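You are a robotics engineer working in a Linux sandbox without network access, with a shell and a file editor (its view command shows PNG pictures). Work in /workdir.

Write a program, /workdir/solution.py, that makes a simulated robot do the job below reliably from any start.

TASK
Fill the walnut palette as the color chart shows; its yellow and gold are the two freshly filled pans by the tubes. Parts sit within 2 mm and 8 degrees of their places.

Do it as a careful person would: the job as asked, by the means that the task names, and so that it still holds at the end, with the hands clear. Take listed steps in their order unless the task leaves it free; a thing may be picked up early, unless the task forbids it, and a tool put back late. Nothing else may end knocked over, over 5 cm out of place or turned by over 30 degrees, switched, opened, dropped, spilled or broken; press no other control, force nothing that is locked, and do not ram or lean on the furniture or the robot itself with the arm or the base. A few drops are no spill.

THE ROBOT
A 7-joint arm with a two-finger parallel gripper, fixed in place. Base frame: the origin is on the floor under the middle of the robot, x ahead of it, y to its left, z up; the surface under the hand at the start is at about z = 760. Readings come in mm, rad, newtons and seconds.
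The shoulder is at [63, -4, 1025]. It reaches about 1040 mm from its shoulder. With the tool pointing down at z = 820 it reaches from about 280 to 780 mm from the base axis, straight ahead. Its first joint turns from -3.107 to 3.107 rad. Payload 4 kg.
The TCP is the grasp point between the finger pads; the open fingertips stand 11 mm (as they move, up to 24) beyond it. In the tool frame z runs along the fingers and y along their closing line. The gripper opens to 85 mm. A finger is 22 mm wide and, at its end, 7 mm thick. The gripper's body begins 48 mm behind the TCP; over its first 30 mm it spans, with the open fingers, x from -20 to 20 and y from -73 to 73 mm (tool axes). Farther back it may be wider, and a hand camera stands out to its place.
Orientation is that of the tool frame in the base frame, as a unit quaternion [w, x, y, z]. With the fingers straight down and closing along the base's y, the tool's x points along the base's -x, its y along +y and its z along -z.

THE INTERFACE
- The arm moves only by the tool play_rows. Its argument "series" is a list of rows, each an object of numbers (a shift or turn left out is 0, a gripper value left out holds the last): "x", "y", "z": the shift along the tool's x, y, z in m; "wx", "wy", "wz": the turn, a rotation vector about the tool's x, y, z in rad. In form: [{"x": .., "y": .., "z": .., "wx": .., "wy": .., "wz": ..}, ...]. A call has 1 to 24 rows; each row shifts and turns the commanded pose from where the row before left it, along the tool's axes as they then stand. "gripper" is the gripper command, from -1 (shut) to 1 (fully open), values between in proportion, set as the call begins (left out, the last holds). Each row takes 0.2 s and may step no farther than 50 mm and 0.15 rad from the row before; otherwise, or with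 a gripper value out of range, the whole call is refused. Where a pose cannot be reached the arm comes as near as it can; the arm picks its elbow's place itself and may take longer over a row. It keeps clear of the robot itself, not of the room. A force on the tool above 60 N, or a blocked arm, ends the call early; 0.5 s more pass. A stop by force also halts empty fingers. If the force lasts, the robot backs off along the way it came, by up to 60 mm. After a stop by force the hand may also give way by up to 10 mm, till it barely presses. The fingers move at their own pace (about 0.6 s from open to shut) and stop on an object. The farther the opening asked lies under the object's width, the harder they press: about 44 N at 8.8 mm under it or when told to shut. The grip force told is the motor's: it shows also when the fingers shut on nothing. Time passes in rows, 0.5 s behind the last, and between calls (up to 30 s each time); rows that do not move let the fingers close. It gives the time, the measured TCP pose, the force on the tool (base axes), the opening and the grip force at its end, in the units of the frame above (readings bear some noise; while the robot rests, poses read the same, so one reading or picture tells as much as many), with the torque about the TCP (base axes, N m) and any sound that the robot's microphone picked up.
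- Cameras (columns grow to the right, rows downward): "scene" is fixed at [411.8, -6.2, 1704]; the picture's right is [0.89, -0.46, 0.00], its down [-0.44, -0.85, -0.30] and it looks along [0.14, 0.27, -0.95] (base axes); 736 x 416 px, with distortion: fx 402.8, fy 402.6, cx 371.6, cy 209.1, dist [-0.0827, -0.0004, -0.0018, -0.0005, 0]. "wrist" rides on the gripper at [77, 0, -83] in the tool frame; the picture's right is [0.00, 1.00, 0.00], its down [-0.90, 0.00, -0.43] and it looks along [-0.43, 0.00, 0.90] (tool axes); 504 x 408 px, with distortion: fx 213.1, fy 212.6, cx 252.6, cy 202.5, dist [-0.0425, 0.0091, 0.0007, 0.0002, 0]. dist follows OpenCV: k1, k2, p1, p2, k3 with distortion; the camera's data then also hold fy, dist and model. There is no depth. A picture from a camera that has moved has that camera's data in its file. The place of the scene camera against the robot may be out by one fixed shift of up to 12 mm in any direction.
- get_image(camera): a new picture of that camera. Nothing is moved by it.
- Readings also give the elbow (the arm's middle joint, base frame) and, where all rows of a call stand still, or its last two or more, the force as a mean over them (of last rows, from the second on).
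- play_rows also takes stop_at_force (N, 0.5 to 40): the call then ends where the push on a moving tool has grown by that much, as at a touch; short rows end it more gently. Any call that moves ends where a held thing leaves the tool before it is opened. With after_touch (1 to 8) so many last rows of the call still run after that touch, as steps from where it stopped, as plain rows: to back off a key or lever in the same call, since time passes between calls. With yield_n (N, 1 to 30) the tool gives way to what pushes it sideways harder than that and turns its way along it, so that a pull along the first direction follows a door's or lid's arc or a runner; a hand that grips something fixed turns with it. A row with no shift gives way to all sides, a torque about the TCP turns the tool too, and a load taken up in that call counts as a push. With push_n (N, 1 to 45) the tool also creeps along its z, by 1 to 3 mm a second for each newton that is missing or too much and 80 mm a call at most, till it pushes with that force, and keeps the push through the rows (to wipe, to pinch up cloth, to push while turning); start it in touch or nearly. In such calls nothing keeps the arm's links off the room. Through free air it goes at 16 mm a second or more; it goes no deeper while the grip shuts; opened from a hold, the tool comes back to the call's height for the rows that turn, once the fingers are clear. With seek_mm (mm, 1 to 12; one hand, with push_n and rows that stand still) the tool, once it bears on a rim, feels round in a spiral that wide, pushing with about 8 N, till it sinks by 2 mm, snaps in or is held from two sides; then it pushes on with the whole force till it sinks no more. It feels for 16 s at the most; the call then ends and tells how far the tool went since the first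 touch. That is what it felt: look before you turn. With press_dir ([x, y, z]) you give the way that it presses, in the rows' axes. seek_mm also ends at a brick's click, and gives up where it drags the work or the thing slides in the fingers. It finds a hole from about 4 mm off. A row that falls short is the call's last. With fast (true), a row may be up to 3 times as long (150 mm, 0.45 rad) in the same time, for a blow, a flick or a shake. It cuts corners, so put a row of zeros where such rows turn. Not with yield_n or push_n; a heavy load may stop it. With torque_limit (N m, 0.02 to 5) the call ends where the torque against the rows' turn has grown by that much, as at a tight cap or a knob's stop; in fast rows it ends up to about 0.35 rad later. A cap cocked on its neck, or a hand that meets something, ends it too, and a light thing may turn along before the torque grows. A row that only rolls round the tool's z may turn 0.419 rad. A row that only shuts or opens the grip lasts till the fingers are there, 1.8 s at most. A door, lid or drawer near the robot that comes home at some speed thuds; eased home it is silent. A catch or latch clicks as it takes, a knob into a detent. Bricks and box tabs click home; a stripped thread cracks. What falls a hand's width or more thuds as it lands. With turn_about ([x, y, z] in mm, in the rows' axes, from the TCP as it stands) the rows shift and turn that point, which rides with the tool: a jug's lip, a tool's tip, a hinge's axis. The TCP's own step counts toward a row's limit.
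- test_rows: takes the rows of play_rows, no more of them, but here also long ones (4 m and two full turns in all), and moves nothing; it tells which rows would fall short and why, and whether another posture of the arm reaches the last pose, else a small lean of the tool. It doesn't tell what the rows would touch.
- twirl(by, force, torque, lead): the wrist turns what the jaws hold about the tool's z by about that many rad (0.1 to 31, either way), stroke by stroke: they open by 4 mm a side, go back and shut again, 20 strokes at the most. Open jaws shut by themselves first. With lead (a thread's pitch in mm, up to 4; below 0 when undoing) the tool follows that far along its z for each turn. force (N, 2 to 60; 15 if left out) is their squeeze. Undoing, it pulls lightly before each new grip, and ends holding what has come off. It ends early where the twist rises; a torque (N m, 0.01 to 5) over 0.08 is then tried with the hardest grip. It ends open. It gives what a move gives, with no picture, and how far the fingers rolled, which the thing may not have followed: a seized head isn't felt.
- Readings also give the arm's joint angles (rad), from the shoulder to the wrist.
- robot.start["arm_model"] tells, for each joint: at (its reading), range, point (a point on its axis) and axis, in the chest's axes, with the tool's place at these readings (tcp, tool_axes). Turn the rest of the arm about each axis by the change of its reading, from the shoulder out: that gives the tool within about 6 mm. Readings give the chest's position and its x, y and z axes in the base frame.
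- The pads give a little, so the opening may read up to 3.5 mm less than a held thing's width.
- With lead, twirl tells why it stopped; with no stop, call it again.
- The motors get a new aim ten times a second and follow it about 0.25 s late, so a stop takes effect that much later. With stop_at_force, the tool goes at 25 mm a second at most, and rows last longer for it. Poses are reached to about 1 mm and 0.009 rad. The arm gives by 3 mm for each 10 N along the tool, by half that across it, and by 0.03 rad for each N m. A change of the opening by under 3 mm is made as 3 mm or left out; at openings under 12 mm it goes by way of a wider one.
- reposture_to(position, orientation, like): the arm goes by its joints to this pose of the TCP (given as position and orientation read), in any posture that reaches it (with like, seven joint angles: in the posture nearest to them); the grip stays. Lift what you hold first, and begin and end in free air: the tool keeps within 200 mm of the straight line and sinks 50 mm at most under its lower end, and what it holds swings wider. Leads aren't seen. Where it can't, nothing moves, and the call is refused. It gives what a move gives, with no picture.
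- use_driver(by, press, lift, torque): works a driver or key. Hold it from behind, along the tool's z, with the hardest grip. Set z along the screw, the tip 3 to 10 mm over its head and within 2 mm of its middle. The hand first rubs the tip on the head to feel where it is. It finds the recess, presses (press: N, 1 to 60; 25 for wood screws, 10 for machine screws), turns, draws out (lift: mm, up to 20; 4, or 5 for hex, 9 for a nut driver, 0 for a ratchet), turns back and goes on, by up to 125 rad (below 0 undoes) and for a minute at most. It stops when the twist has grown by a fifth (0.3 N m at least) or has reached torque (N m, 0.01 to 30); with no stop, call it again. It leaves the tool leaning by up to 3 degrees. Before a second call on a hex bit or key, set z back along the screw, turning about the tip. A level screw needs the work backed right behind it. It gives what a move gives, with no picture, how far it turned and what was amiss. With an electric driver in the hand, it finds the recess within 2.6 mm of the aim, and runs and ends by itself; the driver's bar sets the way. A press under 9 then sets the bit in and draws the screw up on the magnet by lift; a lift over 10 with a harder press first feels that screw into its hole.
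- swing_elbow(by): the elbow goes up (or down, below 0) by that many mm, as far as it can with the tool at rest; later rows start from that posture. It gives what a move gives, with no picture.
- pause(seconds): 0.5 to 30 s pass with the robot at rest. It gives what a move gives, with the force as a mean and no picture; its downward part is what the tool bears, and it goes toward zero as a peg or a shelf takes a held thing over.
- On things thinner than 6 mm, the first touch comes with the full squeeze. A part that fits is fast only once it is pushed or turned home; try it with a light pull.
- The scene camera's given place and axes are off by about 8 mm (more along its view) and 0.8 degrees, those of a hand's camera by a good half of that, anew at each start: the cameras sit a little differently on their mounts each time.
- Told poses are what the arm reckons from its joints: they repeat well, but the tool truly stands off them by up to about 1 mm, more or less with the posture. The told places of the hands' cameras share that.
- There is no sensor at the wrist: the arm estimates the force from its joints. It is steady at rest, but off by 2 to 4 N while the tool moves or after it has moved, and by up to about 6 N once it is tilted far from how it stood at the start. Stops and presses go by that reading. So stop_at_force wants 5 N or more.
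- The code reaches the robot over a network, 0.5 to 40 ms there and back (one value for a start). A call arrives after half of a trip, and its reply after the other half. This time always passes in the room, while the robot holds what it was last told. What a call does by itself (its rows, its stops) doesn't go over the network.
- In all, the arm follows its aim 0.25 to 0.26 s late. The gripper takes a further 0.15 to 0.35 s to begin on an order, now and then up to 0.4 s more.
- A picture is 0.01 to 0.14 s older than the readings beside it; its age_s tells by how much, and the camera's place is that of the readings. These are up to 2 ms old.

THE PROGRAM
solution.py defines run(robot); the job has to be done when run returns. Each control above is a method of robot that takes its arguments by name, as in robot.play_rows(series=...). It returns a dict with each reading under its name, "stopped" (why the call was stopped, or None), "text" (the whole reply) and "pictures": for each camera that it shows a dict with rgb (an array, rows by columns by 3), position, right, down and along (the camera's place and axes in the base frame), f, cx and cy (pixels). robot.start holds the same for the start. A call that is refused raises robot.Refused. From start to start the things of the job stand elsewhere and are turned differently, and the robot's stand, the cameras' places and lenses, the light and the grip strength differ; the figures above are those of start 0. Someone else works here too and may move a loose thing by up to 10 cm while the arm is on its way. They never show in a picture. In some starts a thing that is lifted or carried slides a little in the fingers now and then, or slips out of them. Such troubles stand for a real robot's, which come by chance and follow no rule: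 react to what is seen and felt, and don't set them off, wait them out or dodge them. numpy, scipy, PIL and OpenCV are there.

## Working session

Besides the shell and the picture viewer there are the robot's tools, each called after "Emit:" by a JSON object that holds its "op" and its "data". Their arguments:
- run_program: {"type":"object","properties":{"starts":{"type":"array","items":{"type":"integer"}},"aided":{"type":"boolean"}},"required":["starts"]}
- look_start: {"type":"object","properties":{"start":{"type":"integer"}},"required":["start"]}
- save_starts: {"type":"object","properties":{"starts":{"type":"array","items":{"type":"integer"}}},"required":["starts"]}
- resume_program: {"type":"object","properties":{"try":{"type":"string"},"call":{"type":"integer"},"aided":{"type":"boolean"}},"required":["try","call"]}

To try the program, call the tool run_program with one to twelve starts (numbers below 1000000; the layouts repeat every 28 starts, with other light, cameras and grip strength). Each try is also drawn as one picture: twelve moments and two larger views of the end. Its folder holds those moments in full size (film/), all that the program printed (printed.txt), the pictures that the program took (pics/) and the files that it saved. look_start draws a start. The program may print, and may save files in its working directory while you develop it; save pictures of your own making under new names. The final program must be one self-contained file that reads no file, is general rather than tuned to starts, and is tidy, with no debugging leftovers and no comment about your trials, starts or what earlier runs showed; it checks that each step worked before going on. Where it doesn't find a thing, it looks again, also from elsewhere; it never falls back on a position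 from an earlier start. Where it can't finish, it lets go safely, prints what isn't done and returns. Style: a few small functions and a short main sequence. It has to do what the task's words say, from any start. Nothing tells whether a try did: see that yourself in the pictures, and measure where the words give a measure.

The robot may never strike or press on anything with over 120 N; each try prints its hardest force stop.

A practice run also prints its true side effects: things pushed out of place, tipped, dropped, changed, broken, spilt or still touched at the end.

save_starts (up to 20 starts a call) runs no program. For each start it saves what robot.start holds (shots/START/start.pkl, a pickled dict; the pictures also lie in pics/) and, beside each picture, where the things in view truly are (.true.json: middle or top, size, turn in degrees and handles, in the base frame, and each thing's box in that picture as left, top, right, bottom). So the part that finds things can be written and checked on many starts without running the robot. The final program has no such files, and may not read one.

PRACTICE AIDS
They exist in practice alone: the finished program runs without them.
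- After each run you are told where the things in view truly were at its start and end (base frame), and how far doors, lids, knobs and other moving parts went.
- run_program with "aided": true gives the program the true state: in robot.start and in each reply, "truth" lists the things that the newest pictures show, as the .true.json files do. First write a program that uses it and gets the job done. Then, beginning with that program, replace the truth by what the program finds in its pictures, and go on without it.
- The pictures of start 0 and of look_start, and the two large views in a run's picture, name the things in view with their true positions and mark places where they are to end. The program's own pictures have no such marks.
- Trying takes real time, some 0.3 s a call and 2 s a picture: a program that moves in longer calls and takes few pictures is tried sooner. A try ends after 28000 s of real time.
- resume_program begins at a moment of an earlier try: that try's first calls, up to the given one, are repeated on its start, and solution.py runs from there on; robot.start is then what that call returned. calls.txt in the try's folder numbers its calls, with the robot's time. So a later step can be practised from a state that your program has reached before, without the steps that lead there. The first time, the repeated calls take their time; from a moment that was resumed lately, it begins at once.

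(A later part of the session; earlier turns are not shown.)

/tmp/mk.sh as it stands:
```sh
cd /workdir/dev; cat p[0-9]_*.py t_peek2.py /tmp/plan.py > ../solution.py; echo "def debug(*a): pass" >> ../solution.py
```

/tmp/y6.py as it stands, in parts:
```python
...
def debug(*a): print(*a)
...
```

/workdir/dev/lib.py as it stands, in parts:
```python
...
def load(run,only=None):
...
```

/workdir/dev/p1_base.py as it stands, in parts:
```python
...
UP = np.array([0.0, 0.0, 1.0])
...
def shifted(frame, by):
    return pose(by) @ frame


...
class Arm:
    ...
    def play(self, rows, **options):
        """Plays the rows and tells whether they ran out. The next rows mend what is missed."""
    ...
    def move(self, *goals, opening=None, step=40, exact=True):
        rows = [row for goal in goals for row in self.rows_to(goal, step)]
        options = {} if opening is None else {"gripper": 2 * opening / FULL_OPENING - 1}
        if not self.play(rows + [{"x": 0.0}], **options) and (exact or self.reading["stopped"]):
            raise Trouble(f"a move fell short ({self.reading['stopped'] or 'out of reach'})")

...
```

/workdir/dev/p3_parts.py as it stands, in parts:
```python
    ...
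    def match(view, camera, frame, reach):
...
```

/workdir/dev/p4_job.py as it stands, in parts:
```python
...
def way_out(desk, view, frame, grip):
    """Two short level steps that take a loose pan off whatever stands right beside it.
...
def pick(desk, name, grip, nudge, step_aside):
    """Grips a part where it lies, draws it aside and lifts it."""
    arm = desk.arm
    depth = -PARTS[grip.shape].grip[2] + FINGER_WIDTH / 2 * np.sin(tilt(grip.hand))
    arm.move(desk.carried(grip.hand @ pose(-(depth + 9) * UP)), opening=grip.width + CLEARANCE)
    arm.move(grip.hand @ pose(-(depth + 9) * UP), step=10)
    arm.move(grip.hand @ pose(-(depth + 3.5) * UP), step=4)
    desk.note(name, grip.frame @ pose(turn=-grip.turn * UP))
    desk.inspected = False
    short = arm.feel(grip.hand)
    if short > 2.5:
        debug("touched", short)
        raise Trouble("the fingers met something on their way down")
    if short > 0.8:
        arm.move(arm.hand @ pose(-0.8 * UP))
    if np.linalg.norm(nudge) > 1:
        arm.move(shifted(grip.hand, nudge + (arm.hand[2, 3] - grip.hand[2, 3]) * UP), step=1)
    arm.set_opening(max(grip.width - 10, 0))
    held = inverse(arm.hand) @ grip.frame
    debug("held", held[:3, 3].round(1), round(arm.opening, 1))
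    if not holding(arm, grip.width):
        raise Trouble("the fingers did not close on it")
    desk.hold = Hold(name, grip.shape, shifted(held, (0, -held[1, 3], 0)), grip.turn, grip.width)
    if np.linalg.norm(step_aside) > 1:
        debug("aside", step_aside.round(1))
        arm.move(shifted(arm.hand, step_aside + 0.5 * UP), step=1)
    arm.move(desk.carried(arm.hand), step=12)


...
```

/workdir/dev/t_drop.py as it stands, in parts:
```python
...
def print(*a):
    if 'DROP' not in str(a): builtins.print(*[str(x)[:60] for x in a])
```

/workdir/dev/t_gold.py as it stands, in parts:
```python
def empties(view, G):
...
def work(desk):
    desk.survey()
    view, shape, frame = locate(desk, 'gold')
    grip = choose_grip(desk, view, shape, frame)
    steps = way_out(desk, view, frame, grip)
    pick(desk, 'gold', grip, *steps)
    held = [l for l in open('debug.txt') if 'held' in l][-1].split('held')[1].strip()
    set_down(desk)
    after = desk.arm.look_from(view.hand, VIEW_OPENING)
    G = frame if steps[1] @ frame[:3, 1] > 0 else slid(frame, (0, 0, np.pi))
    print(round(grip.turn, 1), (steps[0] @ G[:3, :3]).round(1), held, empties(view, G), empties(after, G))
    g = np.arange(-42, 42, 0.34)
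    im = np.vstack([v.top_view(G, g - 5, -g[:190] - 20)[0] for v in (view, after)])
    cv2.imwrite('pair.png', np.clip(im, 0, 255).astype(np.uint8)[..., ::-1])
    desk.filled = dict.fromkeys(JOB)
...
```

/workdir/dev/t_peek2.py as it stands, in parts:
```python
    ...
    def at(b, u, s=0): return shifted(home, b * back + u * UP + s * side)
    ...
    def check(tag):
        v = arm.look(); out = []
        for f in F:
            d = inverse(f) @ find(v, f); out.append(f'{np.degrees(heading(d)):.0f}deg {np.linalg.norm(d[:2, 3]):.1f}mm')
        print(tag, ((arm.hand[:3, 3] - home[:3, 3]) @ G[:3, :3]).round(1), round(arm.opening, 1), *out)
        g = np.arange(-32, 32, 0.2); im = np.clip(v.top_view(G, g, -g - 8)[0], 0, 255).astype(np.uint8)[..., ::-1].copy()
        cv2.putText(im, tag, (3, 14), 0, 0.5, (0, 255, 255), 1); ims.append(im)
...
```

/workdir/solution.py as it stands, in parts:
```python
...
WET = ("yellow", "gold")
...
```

View /tmp/a.png

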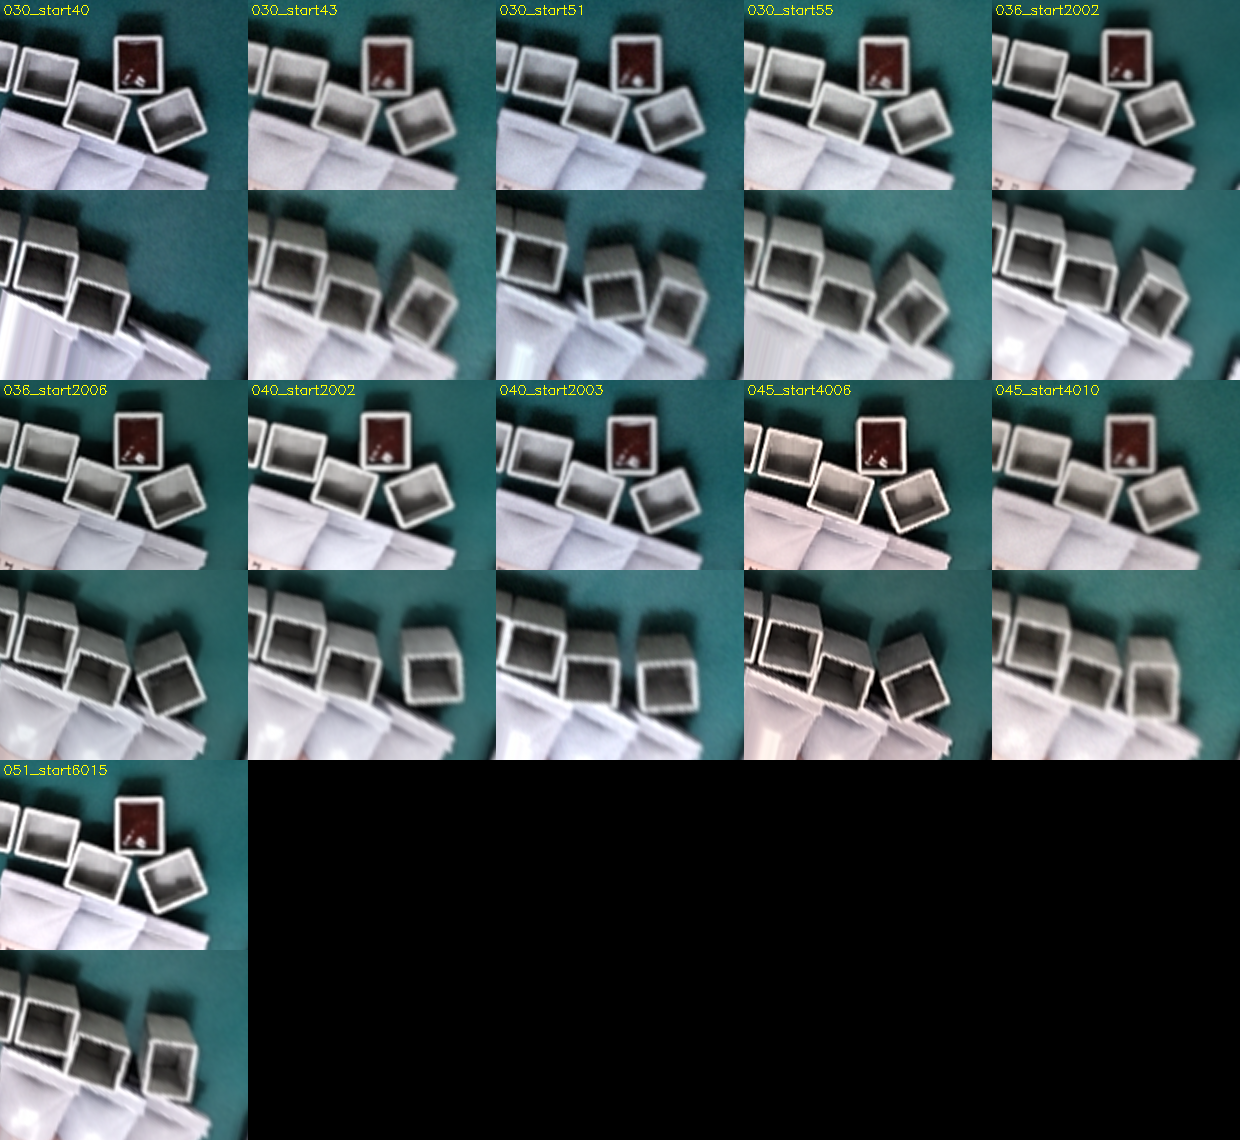

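```bash
cd /workdir; for r in 052 053 054 055 056 057 058 059; do echo "== $r"; awk '/^def plan/{p=1} p' runs/${r}_start6015/solution.py | grep -v "^def debug" | head -14 | cut -c1-170; cat runs/${r}_start6015/printed.txt | cut -c1-150 | head -16; done
```

```text
== 052
[518.3 389.1 767. ] 56.9 16.1 [-0.8, -1.2, 2.7] -0.07]
gripper_width: 16.1
gripper_force: 20.6
joint angles: [0.613, 0.955, -0.187, 1.204, 0.183, 1.004, 0.171]
elbow: [342.9, 192.2, 1269.0]
joints allow a turn about the tool's z of: [3.84, -3.316]
chest position: [-0.1, -0.0, 1024.7]
chest axes: [[1.0, 0.0, 0.0], [0.0, 1.0, 0.0], [0.0, 0.0, 1.0]]
== 053
ref []
wait [ 0. -0. -0.] | Traceback (most recent call last):
  File "<frozen runpy>", line 203, in _run_module_as_main
  File "<frozen runpy>", line 88, in _run_code
  File "solution.py", line 1517, in run
    if not check(tag): print('JUMP'); break
           ~~~~~^^^^^
  File "solution.py", line 1513, in check
    return max(d) < 4
           ~~~^^^
ValueError: max() iterable argument is empty
== 054
ref 0.0 1.1 0.7 1.0 | wait 0.0 0.1 0.1 1.0 | go8,0.3 -7.7 0.6 1.6 0.6 | JUMP
== 055
ref [ 0. -0. -0.] [-1. -1.  3.] 1.1 0.7 1.0
go0.3,0.3 [ 0. -0. -0.] [-1. -1.  3.] 0.1 0.1 1.0
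go0.6,0.6 [-0.7 -0.4 -0.9] [-0. -1.  2.] 1.6 1.6 0.4
go1,1 [-0.9  0.7 -1.5] [-0. -0.  4.] 0.7 0.4 0.5
go1.5,1.5 [-1.7 -0.4 -0.2] [-0. -2.  3.] 0.8 1.8 0.5
go2,2 [-1.8  0.5 -2.6] [-1. -1.  3.] 0.8 1.4 0.4
go3,2 [-2.7 -0.6 -2.2] [-0. -1.  3.] 0.8 1.3 0.5
go5,2 [-5.2  0.1 -1.6] [-1. -0.  3.] 1.8 0.2 0.5
go5,12 [ -5.4   0.3 -12.8] [-0.  0.  1.] 0.5 0.1 0.5
== 056
def plan(arm, at, check):
    for s in (0, 0.5, -0.5):
        arm.set_opening(23); check('open')
        arm.move(at(0, 15), step=4); check('up')
        arm.feel(at(0, 0, s)); check('down')
        arm.set_opening(6); check('shut')
    arm.move(at(15, 15), step=25); check('away')
open [ 0. -0. -0.] 0deg 1mm (170) 3deg 1mm (155)
up [  0.9   0.4 -15. ] 0deg 1mm (161) 0deg 1mm (150)
down [-0.6 -0.1  0.6] 0deg 1mm (167) 3deg 1mm (140)
shut [-0.7 -0.1  0.5] 0deg 1mm (170) 3deg 1mm (147)
open [-0.7 -0.1  0.5] 0deg 1mm (162) 3deg 1mm (141)
up [  0.2  -0.  -14.7] 0deg 1mm (169) 3deg 1mm (148)
down [-0.1  0.9  0.5] 0deg 1mm (170) 3deg 1mm (159)
shut [0.  0.9 0.1] 0deg 1mm (161) 3deg 1mm (139)
open [0.  0.9 0.1] 0deg 1mm (156) 3deg 1mm (135)
up [  0.3   0.3 -15.3] 0deg 1mm (165) 3deg 1mm (147)
down [ 0.4 -0.4  0.2] 3deg 1mm (166) 3deg 1mm (147)
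shut [ 0.3 -0.3 -0. ] 0deg 1mm (163) 3deg 1mm (145)
away [-15.5  -0.8 -14.9] 3deg 1mm (177) 3deg 1mm (157)
== 057
def plan(arm, at, check):
    for b in (6, 4, 3, 2, 1, 0.5, 0, 0):
        arm.move(at(15, 15), step=25); check('away')
        arm.move(at(10, 0.3), step=10); arm.move(at(b, 0), step=2); check(f'near {b}')
    arm.move(at(15, 15), step=25); check('away')
away [-14.7  -0.3 -14.6] -57deg 9mm (178) -3deg 2mm (182)
near 6 [-5.4  0.   0.1] -60deg 9mm (180) -3deg 2mm (179)
away [-15.3  -0.1 -15. ] -60deg 9mm (168) -3deg 2mm (175)
near 4 [-4.2  0.8  0.1] -60deg 8mm (164) -3deg 2mm (166)
away [-15.6  -0.9 -14.7] -57deg 9mm (179) -3deg 2mm (177)
near 3 [-3.7  0.2 -0.2] -60deg 9mm (176) -3deg 2mm (173)
away [-14.    0.  -15.3] -57deg 9mm (173) -3deg 2mm (177)
near 2 [-2.5 -0.2  0.2] -57deg 8mm (162) -3deg 2mm (161)
away [-14.7   0.4 -14.8] -60deg 9mm (170) -3deg 2mm (179)
near 1 [-1.4 -0.   0.2] -57deg 9mm (178) 3deg 2mm (160)
away [-14.5   0.4 -14.9] -57deg 9mm (184) 51deg 5mm (122)
near 0.5 [-0.2 -0.3 -0.1] -57deg 9mm (162) 42deg 8mm (103)
away [-14.9  -0.  -15.1] -60deg 8mm (179) 48deg 5mm (122)
near 0 [-0.2 -0.2  0.2] -57deg 9mm (162) 51deg 7mm (106)
away [-14.9   0.3 -15. ] -60deg 8mm (180) 45deg 6mm (121)
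near 0 [-0.3  0.3 -0.2] -60deg 9mm (171) 42deg 9mm (116)
== 058
def plan(arm, at, check):
    regrip(arm, at, check, -1); leave(arm, at, check)
shut -1 [ 0.4 -1.  -0. ] 0deg 1mm (157) 3deg 1mm (146)
away [ -3.   -0.8 -15.1] 0deg 1mm (169) 3deg 1mm (154)
== 059
def plan(arm, at, check):
    regrip(arm, at, check, -2); leave(arm, at, check)
    for s in (-2, -2.5, -3, -3.5, -4, -4.5):
        arm.move(at(5, 0.5, s), step=10); arm.move(at(0.3, 0.2, s), step=1.5); check(f'near {s}'); leave(arm, at, check)
shut -2 [ 0.6 -2.  -0. ] 0deg 1mm (155) 3deg 2mm (143)
away [ -3.2  -1.8 -15.8] 0deg 1mm (171) 3deg 1mm (148)
near -2 [ 0.2 -1.5 -0.1] 0deg 1mm (153) 3deg 2mm (148)
away [ -3.4  -2.2 -15.6] 0deg 1mm (173) 3deg 1mm (153)
near -2.5 [ 0.2 -1.9 -0.1] 0deg 1mm (156) 3deg 2mm (148)
away [ -2.6  -1.8 -16.5] 0deg 1mm (164) 3deg 1mm (148)
near -3 [-0.3 -2.5  0.1] 0deg 1mm (158) 3deg 2mm (153)
away [ -3.3  -2.8 -16. ] 0deg 1mm (180) 3deg 2mm (161)
near -3.5 [ 0.2 -3.5  0.2] 0deg 1mm (145) 3deg 2mm (147)
away [ -3.3  -3.7 -15.9] 0deg 1mm (172) 3deg 2mm (153)
near -4 [-0.  -3.6 -0.8] 0deg 1mm (167) 3deg 2mm (163)
away [ -2.6  -3.5 -16.5] 0deg 1mm (167) 3deg 2mm (158)
near -4.5 [-0.  -4.6 -0.5] 0deg 1mm (168) 3deg 2mm (159)
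away [ -3.2  -4.7 -16.6] 0deg 1mm (179) 3deg 2mm (158)
```

```bash
cd /workdir; cat > /tmp/r7.py <<'E'
import pickle,re,glob,numpy as np
for run in '030_start40 030_start43 030_start51 030_start55 036_start2002 036_start2006 040_start2002 040_start2003 045_start4006 045_start4010 051_start6015'.split():
    d=pickle.load(open(f'/workdir/runs/{run}/log.pkl','rb')); L=open(f'/workdir/runs/{run}/debug.txt').read().splitlines()
    i=[i for i,l in enumerate(L) if 'grip gold 4.7 [-7' in l][0]
    n=[int(re.match(r'\[(\d+)',l)[1]) for l in L[i:] if ' held ' in l][0]
    print(run,[ (round(c[1][2],1),c[3],c[4],c[5]) for c in d['calls'] if n-1<=c[0]<=n+2])
    hs=[int(re.match(r'\[(\d+)',l)[1]) for l in L if ' held ' in l]
    print('    others',[(c[3],c[4]) for c in d['calls'] if c[0] in hs][:14])
E
python3 /tmp/r7.py
```

```text
030_start40 [(790.2, 23.1, 0.1, [0.7, 0.5, 1.3]), (790.2, 15.8, 34.4, [0.6, 0.3, 1.2]), (791.5, 15.8, 34.6, [0.2, 1.0, -0.2]), (828.0, 15.8, 34.1, [0.6, 0.5, 0.3])]
    others [(19.1, 40.2), (19.1, 37.2), (19.1, 37.0), (15.8, 32.7), (19.1, 33.3), (19.1, 36.9), (19.1, 37.3), (19.1, 37.4), (16.5, 34.3), (19.1, 33.2), (30.0, 33.6), (30.0, 36.2), (29.7, 35.7), (30.0, 34.2)]
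030_start43 [(789.3, 22.6, 0.0, [-1.1, 0.3, 0.3]), (789.3, 16.0, 34.2, [-0.9, 0.2, 0.2]), (790.6, 16.0, 34.9, [0.7, 0.3, -0.1]), (827.5, 16.0, 34.3, [0.2, 0.7, -2.1])]
    others [(19.1, 33.7), (19.1, 34.0), (19.1, 33.5), (19.1, 33.3), (18.7, 33.8), (19.1, 33.8), (16.0, 29.1), (19.1, 29.7), (19.1, 33.9), (18.7, 32.7), (30.0, 32.9), (30.0, 32.4), (30.0, 31.2), (30.0, 32.3)]
030_start51 [(789.1, 23.2, 0.1, [-1.9, 1.0, 1.0]), (789.2, 16.0, 24.8, [-2.0, 0.8, 0.9]), (789.6, 16.0, 24.4, [0.0, 0.6, 0.0]), (827.9, 16.0, 23.7, [0.8, -0.3, -0.1])]
    others [(19.2, 25.7), (19.2, 23.3), (19.2, 25.7), (19.2, 25.5), (19.2, 26.0), (19.2, 22.7), (19.2, 26.0), (19.2, 27.1), (19.2, 25.8), (19.2, 26.6), (30.1, 23.9), (30.1, 24.3), (30.1, 24.4), (30.1, 24.6)]
030_start55 [(789.9, 22.9, 0.1, [-0.7, -0.2, 0.6]), (790.0, 16.1, 38.5, [-1.0, -0.1, 1.0]), (790.2, 16.1, 38.8, [0.2, -0.1, -0.2]), (827.8, 16.1, 38.8, [-1.3, -1.2, -0.8])]
    others [(19.1, 38.0), (19.1, 37.7), (18.7, 37.8), (19.1, 38.1), (19.1, 37.9), (19.1, 38.6), (19.1, 38.6), (19.1, 35.0), (19.1, 38.2), (19.1, 34.6), (18.7, 37.5), (29.9, 37.5), (29.9, 35.5), (29.9, 37.5)]
036_start2002 [(788.5, 23.2, 0.1, [-0.1, -1.5, 1.2]), (788.6, 16.0, 24.3, [0.0, -1.4, 1.5]), (789.2, 16.0, 23.6, [0.1, 0.0, -0.6]), (827.5, 16.0, 24.2, [-0.2, -0.9, 0.0])]
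    others [(19.2, 23.9), (16.4, 22.6), (19.2, 23.8), (19.2, 23.5), (19.2, 23.9), (19.2, 23.9), (19.2, 23.9), (19.2, 24.0), (19.2, 23.6), (19.2, 23.5), (19.2, 23.8), (19.2, 24.7), (19.2, 24.6), (19.2, 25.0)]
036_start2006 [(789.4, 23.1, 0.1, [-0.6, 0.6, 0.9]), (789.8, 15.9, 36.1, [-0.6, 0.5, 1.2]), (791.0, 15.9, 35.1, [0.6, 0.0, 0.3]), (827.0, 15.9, 34.9, [-0.4, 1.1, -1.8])]
    others [(19.2, 37.3), (19.2, 38.3), (19.2, 39.1), (19.2, 37.8), (19.2, 38.7), (19.2, 37.8), (19.2, 38.8), (19.2, 37.8), (19.2, 38.7), (19.2, 38.7), (19.2, 38.6), (19.2, 33.5), (16.5, 33.4), (19.2, 34.0)]
040_start2002 [(788.9, 23.2, 0.1, [-0.3, -1.5, -0.6]), (789.4, 16.0, 23.3, [-0.4, -1.2, -0.9]), (789.4, 16.0, 23.4, [-0.1, -0.6, -0.3]), (827.8, 16.0, 22.8, [-1.1, -1.0, -0.6])]
    others [(19.2, 24.1), (19.2, 24.5), (19.2, 23.5), (19.2, 24.3), (19.2, 23.7), (19.2, 24.5), (19.2, 24.3), (19.2, 24.0), (19.2, 23.6), (19.2, 24.0), (19.2, 24.0), (19.2, 25.1), (30.0, 21.6), (30.0, 22.4)]
040_start2003 [(789.1, 23.2, 0.1, [-0.6, -0.6, 0.5]), (789.3, 16.0, 32.7, [-0.7, -0.5, 1.0]), (789.5, 16.0, 32.5, [-0.7, -0.4, 0.1]), (828.3, 16.0, 32.5, [-1.0, -0.9, -0.5])]
    others [(18.6, 34.7), (19.4, 34.2), (19.4, 35.6), (19.4, 34.1), (19.4, 34.4), (16.0, 30.6), (19.4, 30.5), (19.4, 34.3), (19.4, 34.5), (16.0, 35.7), (19.4, 31.7), (19.4, 36.2), (18.6, 33.5), (18.6, 31.7)]
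045_start4006 [(789.8, 22.8, 0.0, [0.5, 1.9, 2.0]), (789.7, 16.3, 21.1, [0.7, 2.3, 1.8]), (789.4, 16.3, 20.8, [0.5, 2.5, 2.1]), (827.8, 16.3, 21.3, [-0.1, 2.1, 0.7])]
    others [(19.2, 21.5), (19.2, 21.0), (19.2, 21.2), (19.2, 21.1), (19.2, 21.1), (19.2, 20.9), (19.2, 22.0), (18.8, 21.2), (19.2, 21.5), (30.0, 19.3), (30.0, 19.9), (30.0, 19.8), (30.0, 20.0), (30.0, 20.5)]
045_start4010 [(790.5, 22.8, 0.1, [-2.2, 1.0, 1.7]), (790.6, 16.0, 36.7, [-2.2, 1.2, 2.2]), (790.6, 16.0, 36.2, [-1.7, 1.7, 1.1]), (827.7, 16.0, 36.5, [-0.7, 1.7, 0.2])]
    others [(19.2, 35.6), (19.2, 35.1), (8.7, 0.1), (16.0, 31.9), (19.2, 31.6), (18.8, 35.0), (19.2, 35.8), (16.0, 32.3), (19.2, 31.2), (19.2, 36.0), (19.2, 35.1), (19.2, 32.5), (19.2, 36.0), (19.2, 31.6)]
051_start6015 [(789.5, 23.2, 0.0, [-0.5, -0.3, 1.9]), (789.5, 16.3, 20.3, [-0.4, -0.2, 1.8]), (790.5, 16.3, 20.2, [-0.5, -0.3, 0.8]), (827.7, 16.3, 19.5, [-0.6, -1.4, 1.8])]
    others [(19.1, 21.6), (19.1, 20.8), (19.1, 20.8), (19.1, 21.5), (19.1, 21.0), (19.1, 21.4), (19.1, 19.0), (19.1, 22.7), (19.1, 22.1), (19.1, 22.0), (29.9, 19.7), (29.9, 19.4), (29.9, 20.2), (29.9, 19.8)]
```

```bash
cd /workdir; ls runs/062_start7002/film; cat runs/062_start7002/calls.txt | tail -8
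```

```text
00_79s.png
01_79s.png
02_79s.png
03_85s.png
04_85s.png
05_85s.png
06_85s.png
07_85s.png
08_85s.png
09_87s.png
10_87s.png
11_87s.png
48 83.4 s play_rows
49 83.4 s get_image
50 83.5 s get_image
51 83.6 s get_image
52 85.3 s play_rows
53 85.3 s get_image
54 86.6 s play_rows
55 86.6 s get_image
```

View /tmp/b.png

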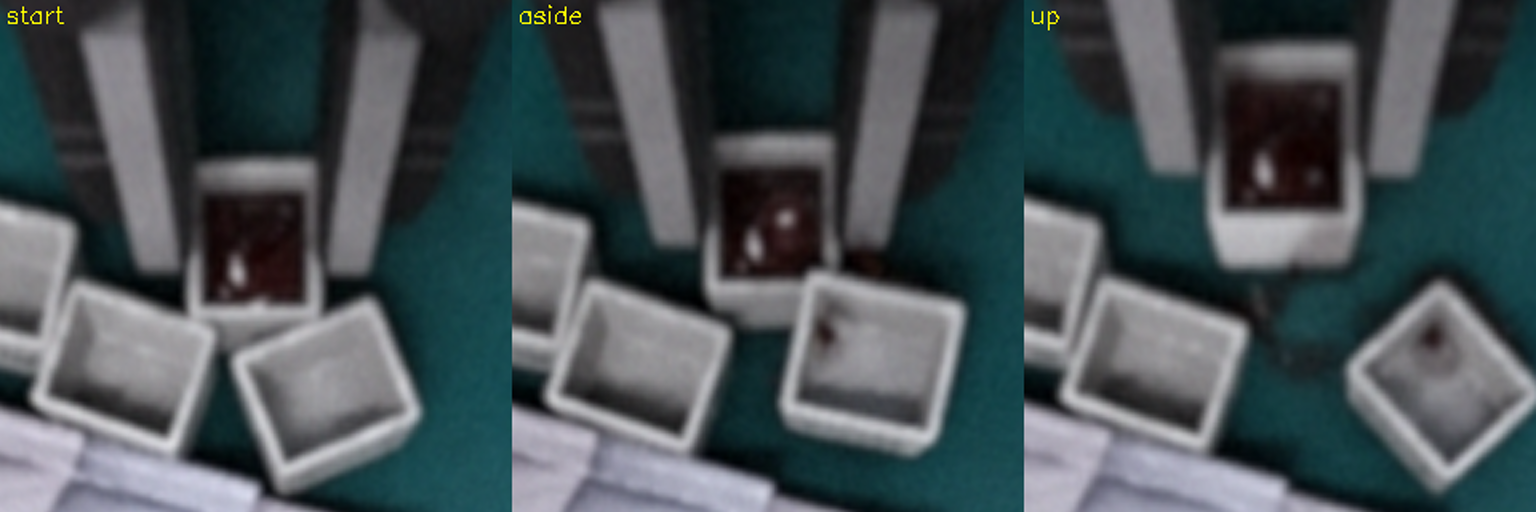

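```bash
cd /workdir; cat > /tmp/plan.py <<'E'
def plan(arm, at, check):
    arm.play([{"x": 0.0}] * 15); check('wait')
    for b in (0.4, 0.8, 1.2, 1.6, 2.2, 3.0):
        arm.move(at(b, 0.15 * b), step=0.1); check(f'back {b}')
    arm.move(shifted(arm.hand, 15 * UP), step=12); check('up')
E
sh /tmp/mk.sh
```

```text
(no output)
```

Emit:
{"op": "resume_program", "data": {"try": "060_start7002", "call": 48}}

```text
start 7002: the program ran to its end; ended at 103 s after 19 calls; force stops 0; side effects: pan gold is still touched; picture: runs/063_start7002/film.png
truly, at the start (base frame, mm): arylide yellow deep half pan middle [486.0, 370.0, 765.0], turned 159.0 degrees; quinacridone gold half pan middle [592.0, 324.0, 765.0], turned 57.0 degrees; scarlet half pan middle [686.0, 107.0, 768.0], turned -58.0 degrees; rose half pan middle [364.0, 284.0, 771.0], turned 145.0 degrees; violet half pan middle [733.0, 6.0, 771.0], turned 170.0 degrees; cobalt half pan middle [528.0, -42.0, 771.0], turned 145.0 degrees; olive half pan middle [366.0, 366.0, 771.0], turned 54.0 degrees; slate half pan middle [306.0, 182.0, 771.0], turned -172.0 degrees; lemon whole pan middle [692.0, -50.0, 771.0], turned 90.0 degrees; orange whole pan middle [398.0, 335.0, 771.0], turned 42.0 degrees; crimson whole pan middle [611.0, 31.0, 771.0], turned 48.0 degrees; prussian whole pan middle [310.0, 357.0, 770.0], turned 32.0 degrees; turquoise whole pan middle [564.0, -71.0, 771.0], turned 107.0 degrees; emerald whole pan middle [306.0, 243.0, 771.0], turned 51.0 degrees; chestnut whole pan middle [430.0, 303.0, 771.0], turned 36.0 degrees; black whole pan middle [643.0, 0.0, 771.0], turned 54.0 degrees
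truly, at the end (base frame, mm): arylide yellow deep half pan middle [486.0, 370.0, 765.0], turned 159.0 degrees; quinacridone gold half pan middle [589.0, 323.0, 781.0], turned 57.0 degrees; scarlet half pan middle [686.0, 107.0, 768.0], turned -58.0 degrees; rose half pan middle [364.0, 284.0, 771.0], turned 145.0 degrees; violet half pan middle [733.0, 6.0, 771.0], turned 170.0 degrees; cobalt half pan middle [528.0, -42.0, 771.0], turned 145.0 degrees; olive half pan middle [366.0, 366.0, 771.0], turned 54.0 degrees; slate half pan middle [306.0, 182.0, 771.0], turned -172.0 degrees; lemon whole pan middle [692.0, -50.0, 771.0], turned 90.0 degrees; orange whole pan middle [398.0, 335.0, 771.0], turned 42.0 degrees; crimson whole pan middle [611.0, 31.0, 771.0], turned 48.0 degrees; prussian whole pan middle [310.0, 357.0, 770.0], turned 32.0 degrees; turquoise whole pan middle [564.0, -71.0, 771.0], turned 107.0 degrees; emerald whole pan middle [306.0, 243.0, 771.0], turned 51.0 degrees; chestnut whole pan middle [430.0, 303.0, 771.0], turned 36.0 degrees; black whole pan middle [643.0, 0.0, 771.0], turned 54.0 degrees
start [0. 0. 0.] 16.4 0deg 0.0mm 0deg 0.0mm
wait [0. 0. 0.] 16.4 -0deg 0.0mm 0deg 0.1mm
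back 0.4 [0. 0. 0.] 16.4 -0deg 0.0mm 0deg 0.0mm
back 0.8 [0.2 1.5 0.1] 16.4 0deg 0.1mm 0deg 0.1mm
back 1.2 [-0.6  0.6  0.2] 16.4 0deg 0.1mm 0deg 0.2mm
back 1.6 [-0.1  2.1  0.1] 16.4 0deg 0.3mm 0deg 0.3mm
back 2.2 [-0.   2.   0.1] 16.4 0deg 0.3mm 0deg 0.5mm
back 3.0 [0.4 3.  0.2] 16.4 -0deg 0.5mm 0deg 0.5mm
up [ 0.   2.9 15.6] 16.4 0deg 0.1mm -0deg 0.2mm
```

View /workdir/runs/063_start7002/steps.png

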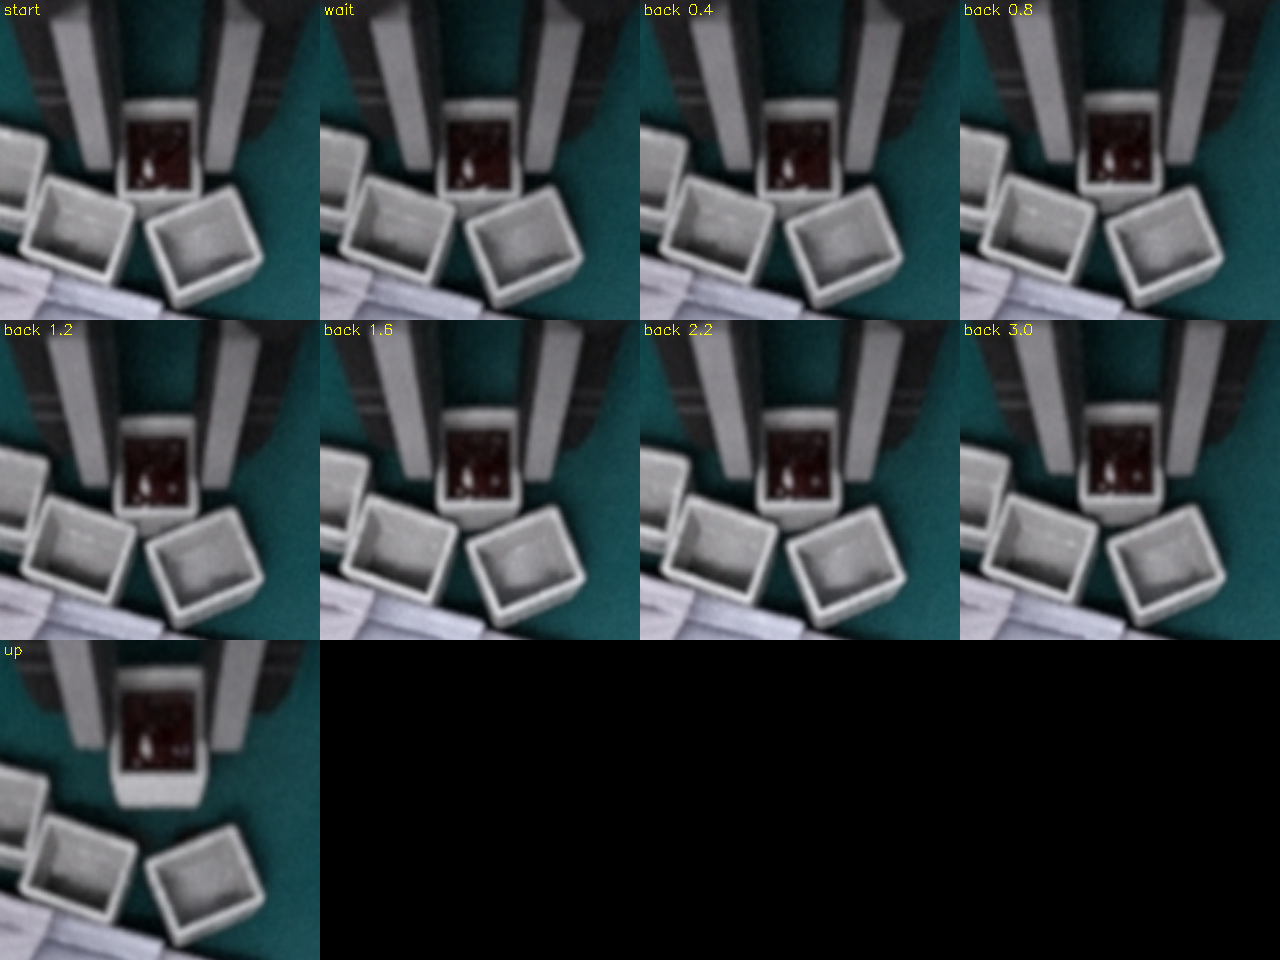

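```bash
cd /workdir; cp dev/p4_job.py /tmp/p4_nudge.py; cp dev_bak6/p4_job.py dev/p4_job.py; python3 - <<'E'
f='/workdir/dev/p4_job.py'; s=open(f).read()
s=s.replace("arm.move(shifted(arm.hand, step_aside + 0.5 * UP), step=1)","arm.move(shifted(arm.hand, step_aside + 0.5 * UP), step=0.14 if name in WET else 1)")
open(f,'w').write(s)
f='/workdir/dev/t_gold.py'; s=open(f).read()
s=s.replace("steps = way_out(desk, view, frame, grip)\n    pick(desk, 'gold', grip, *steps)","step = way_out(desk, view, shape, frame)\n    pick(desk, 'gold', grip, step)")
s=s.replace("steps[1]","step").replace("(steps[0] @ G[:3, :3]).round(1), ","").replace("empties(view, G), ","")
open(f,'w').write(s)
E
cd dev; cat p[0-9]_*.py dbg.py t_gold.py > ../solution.py
```

```text
(no output)
```

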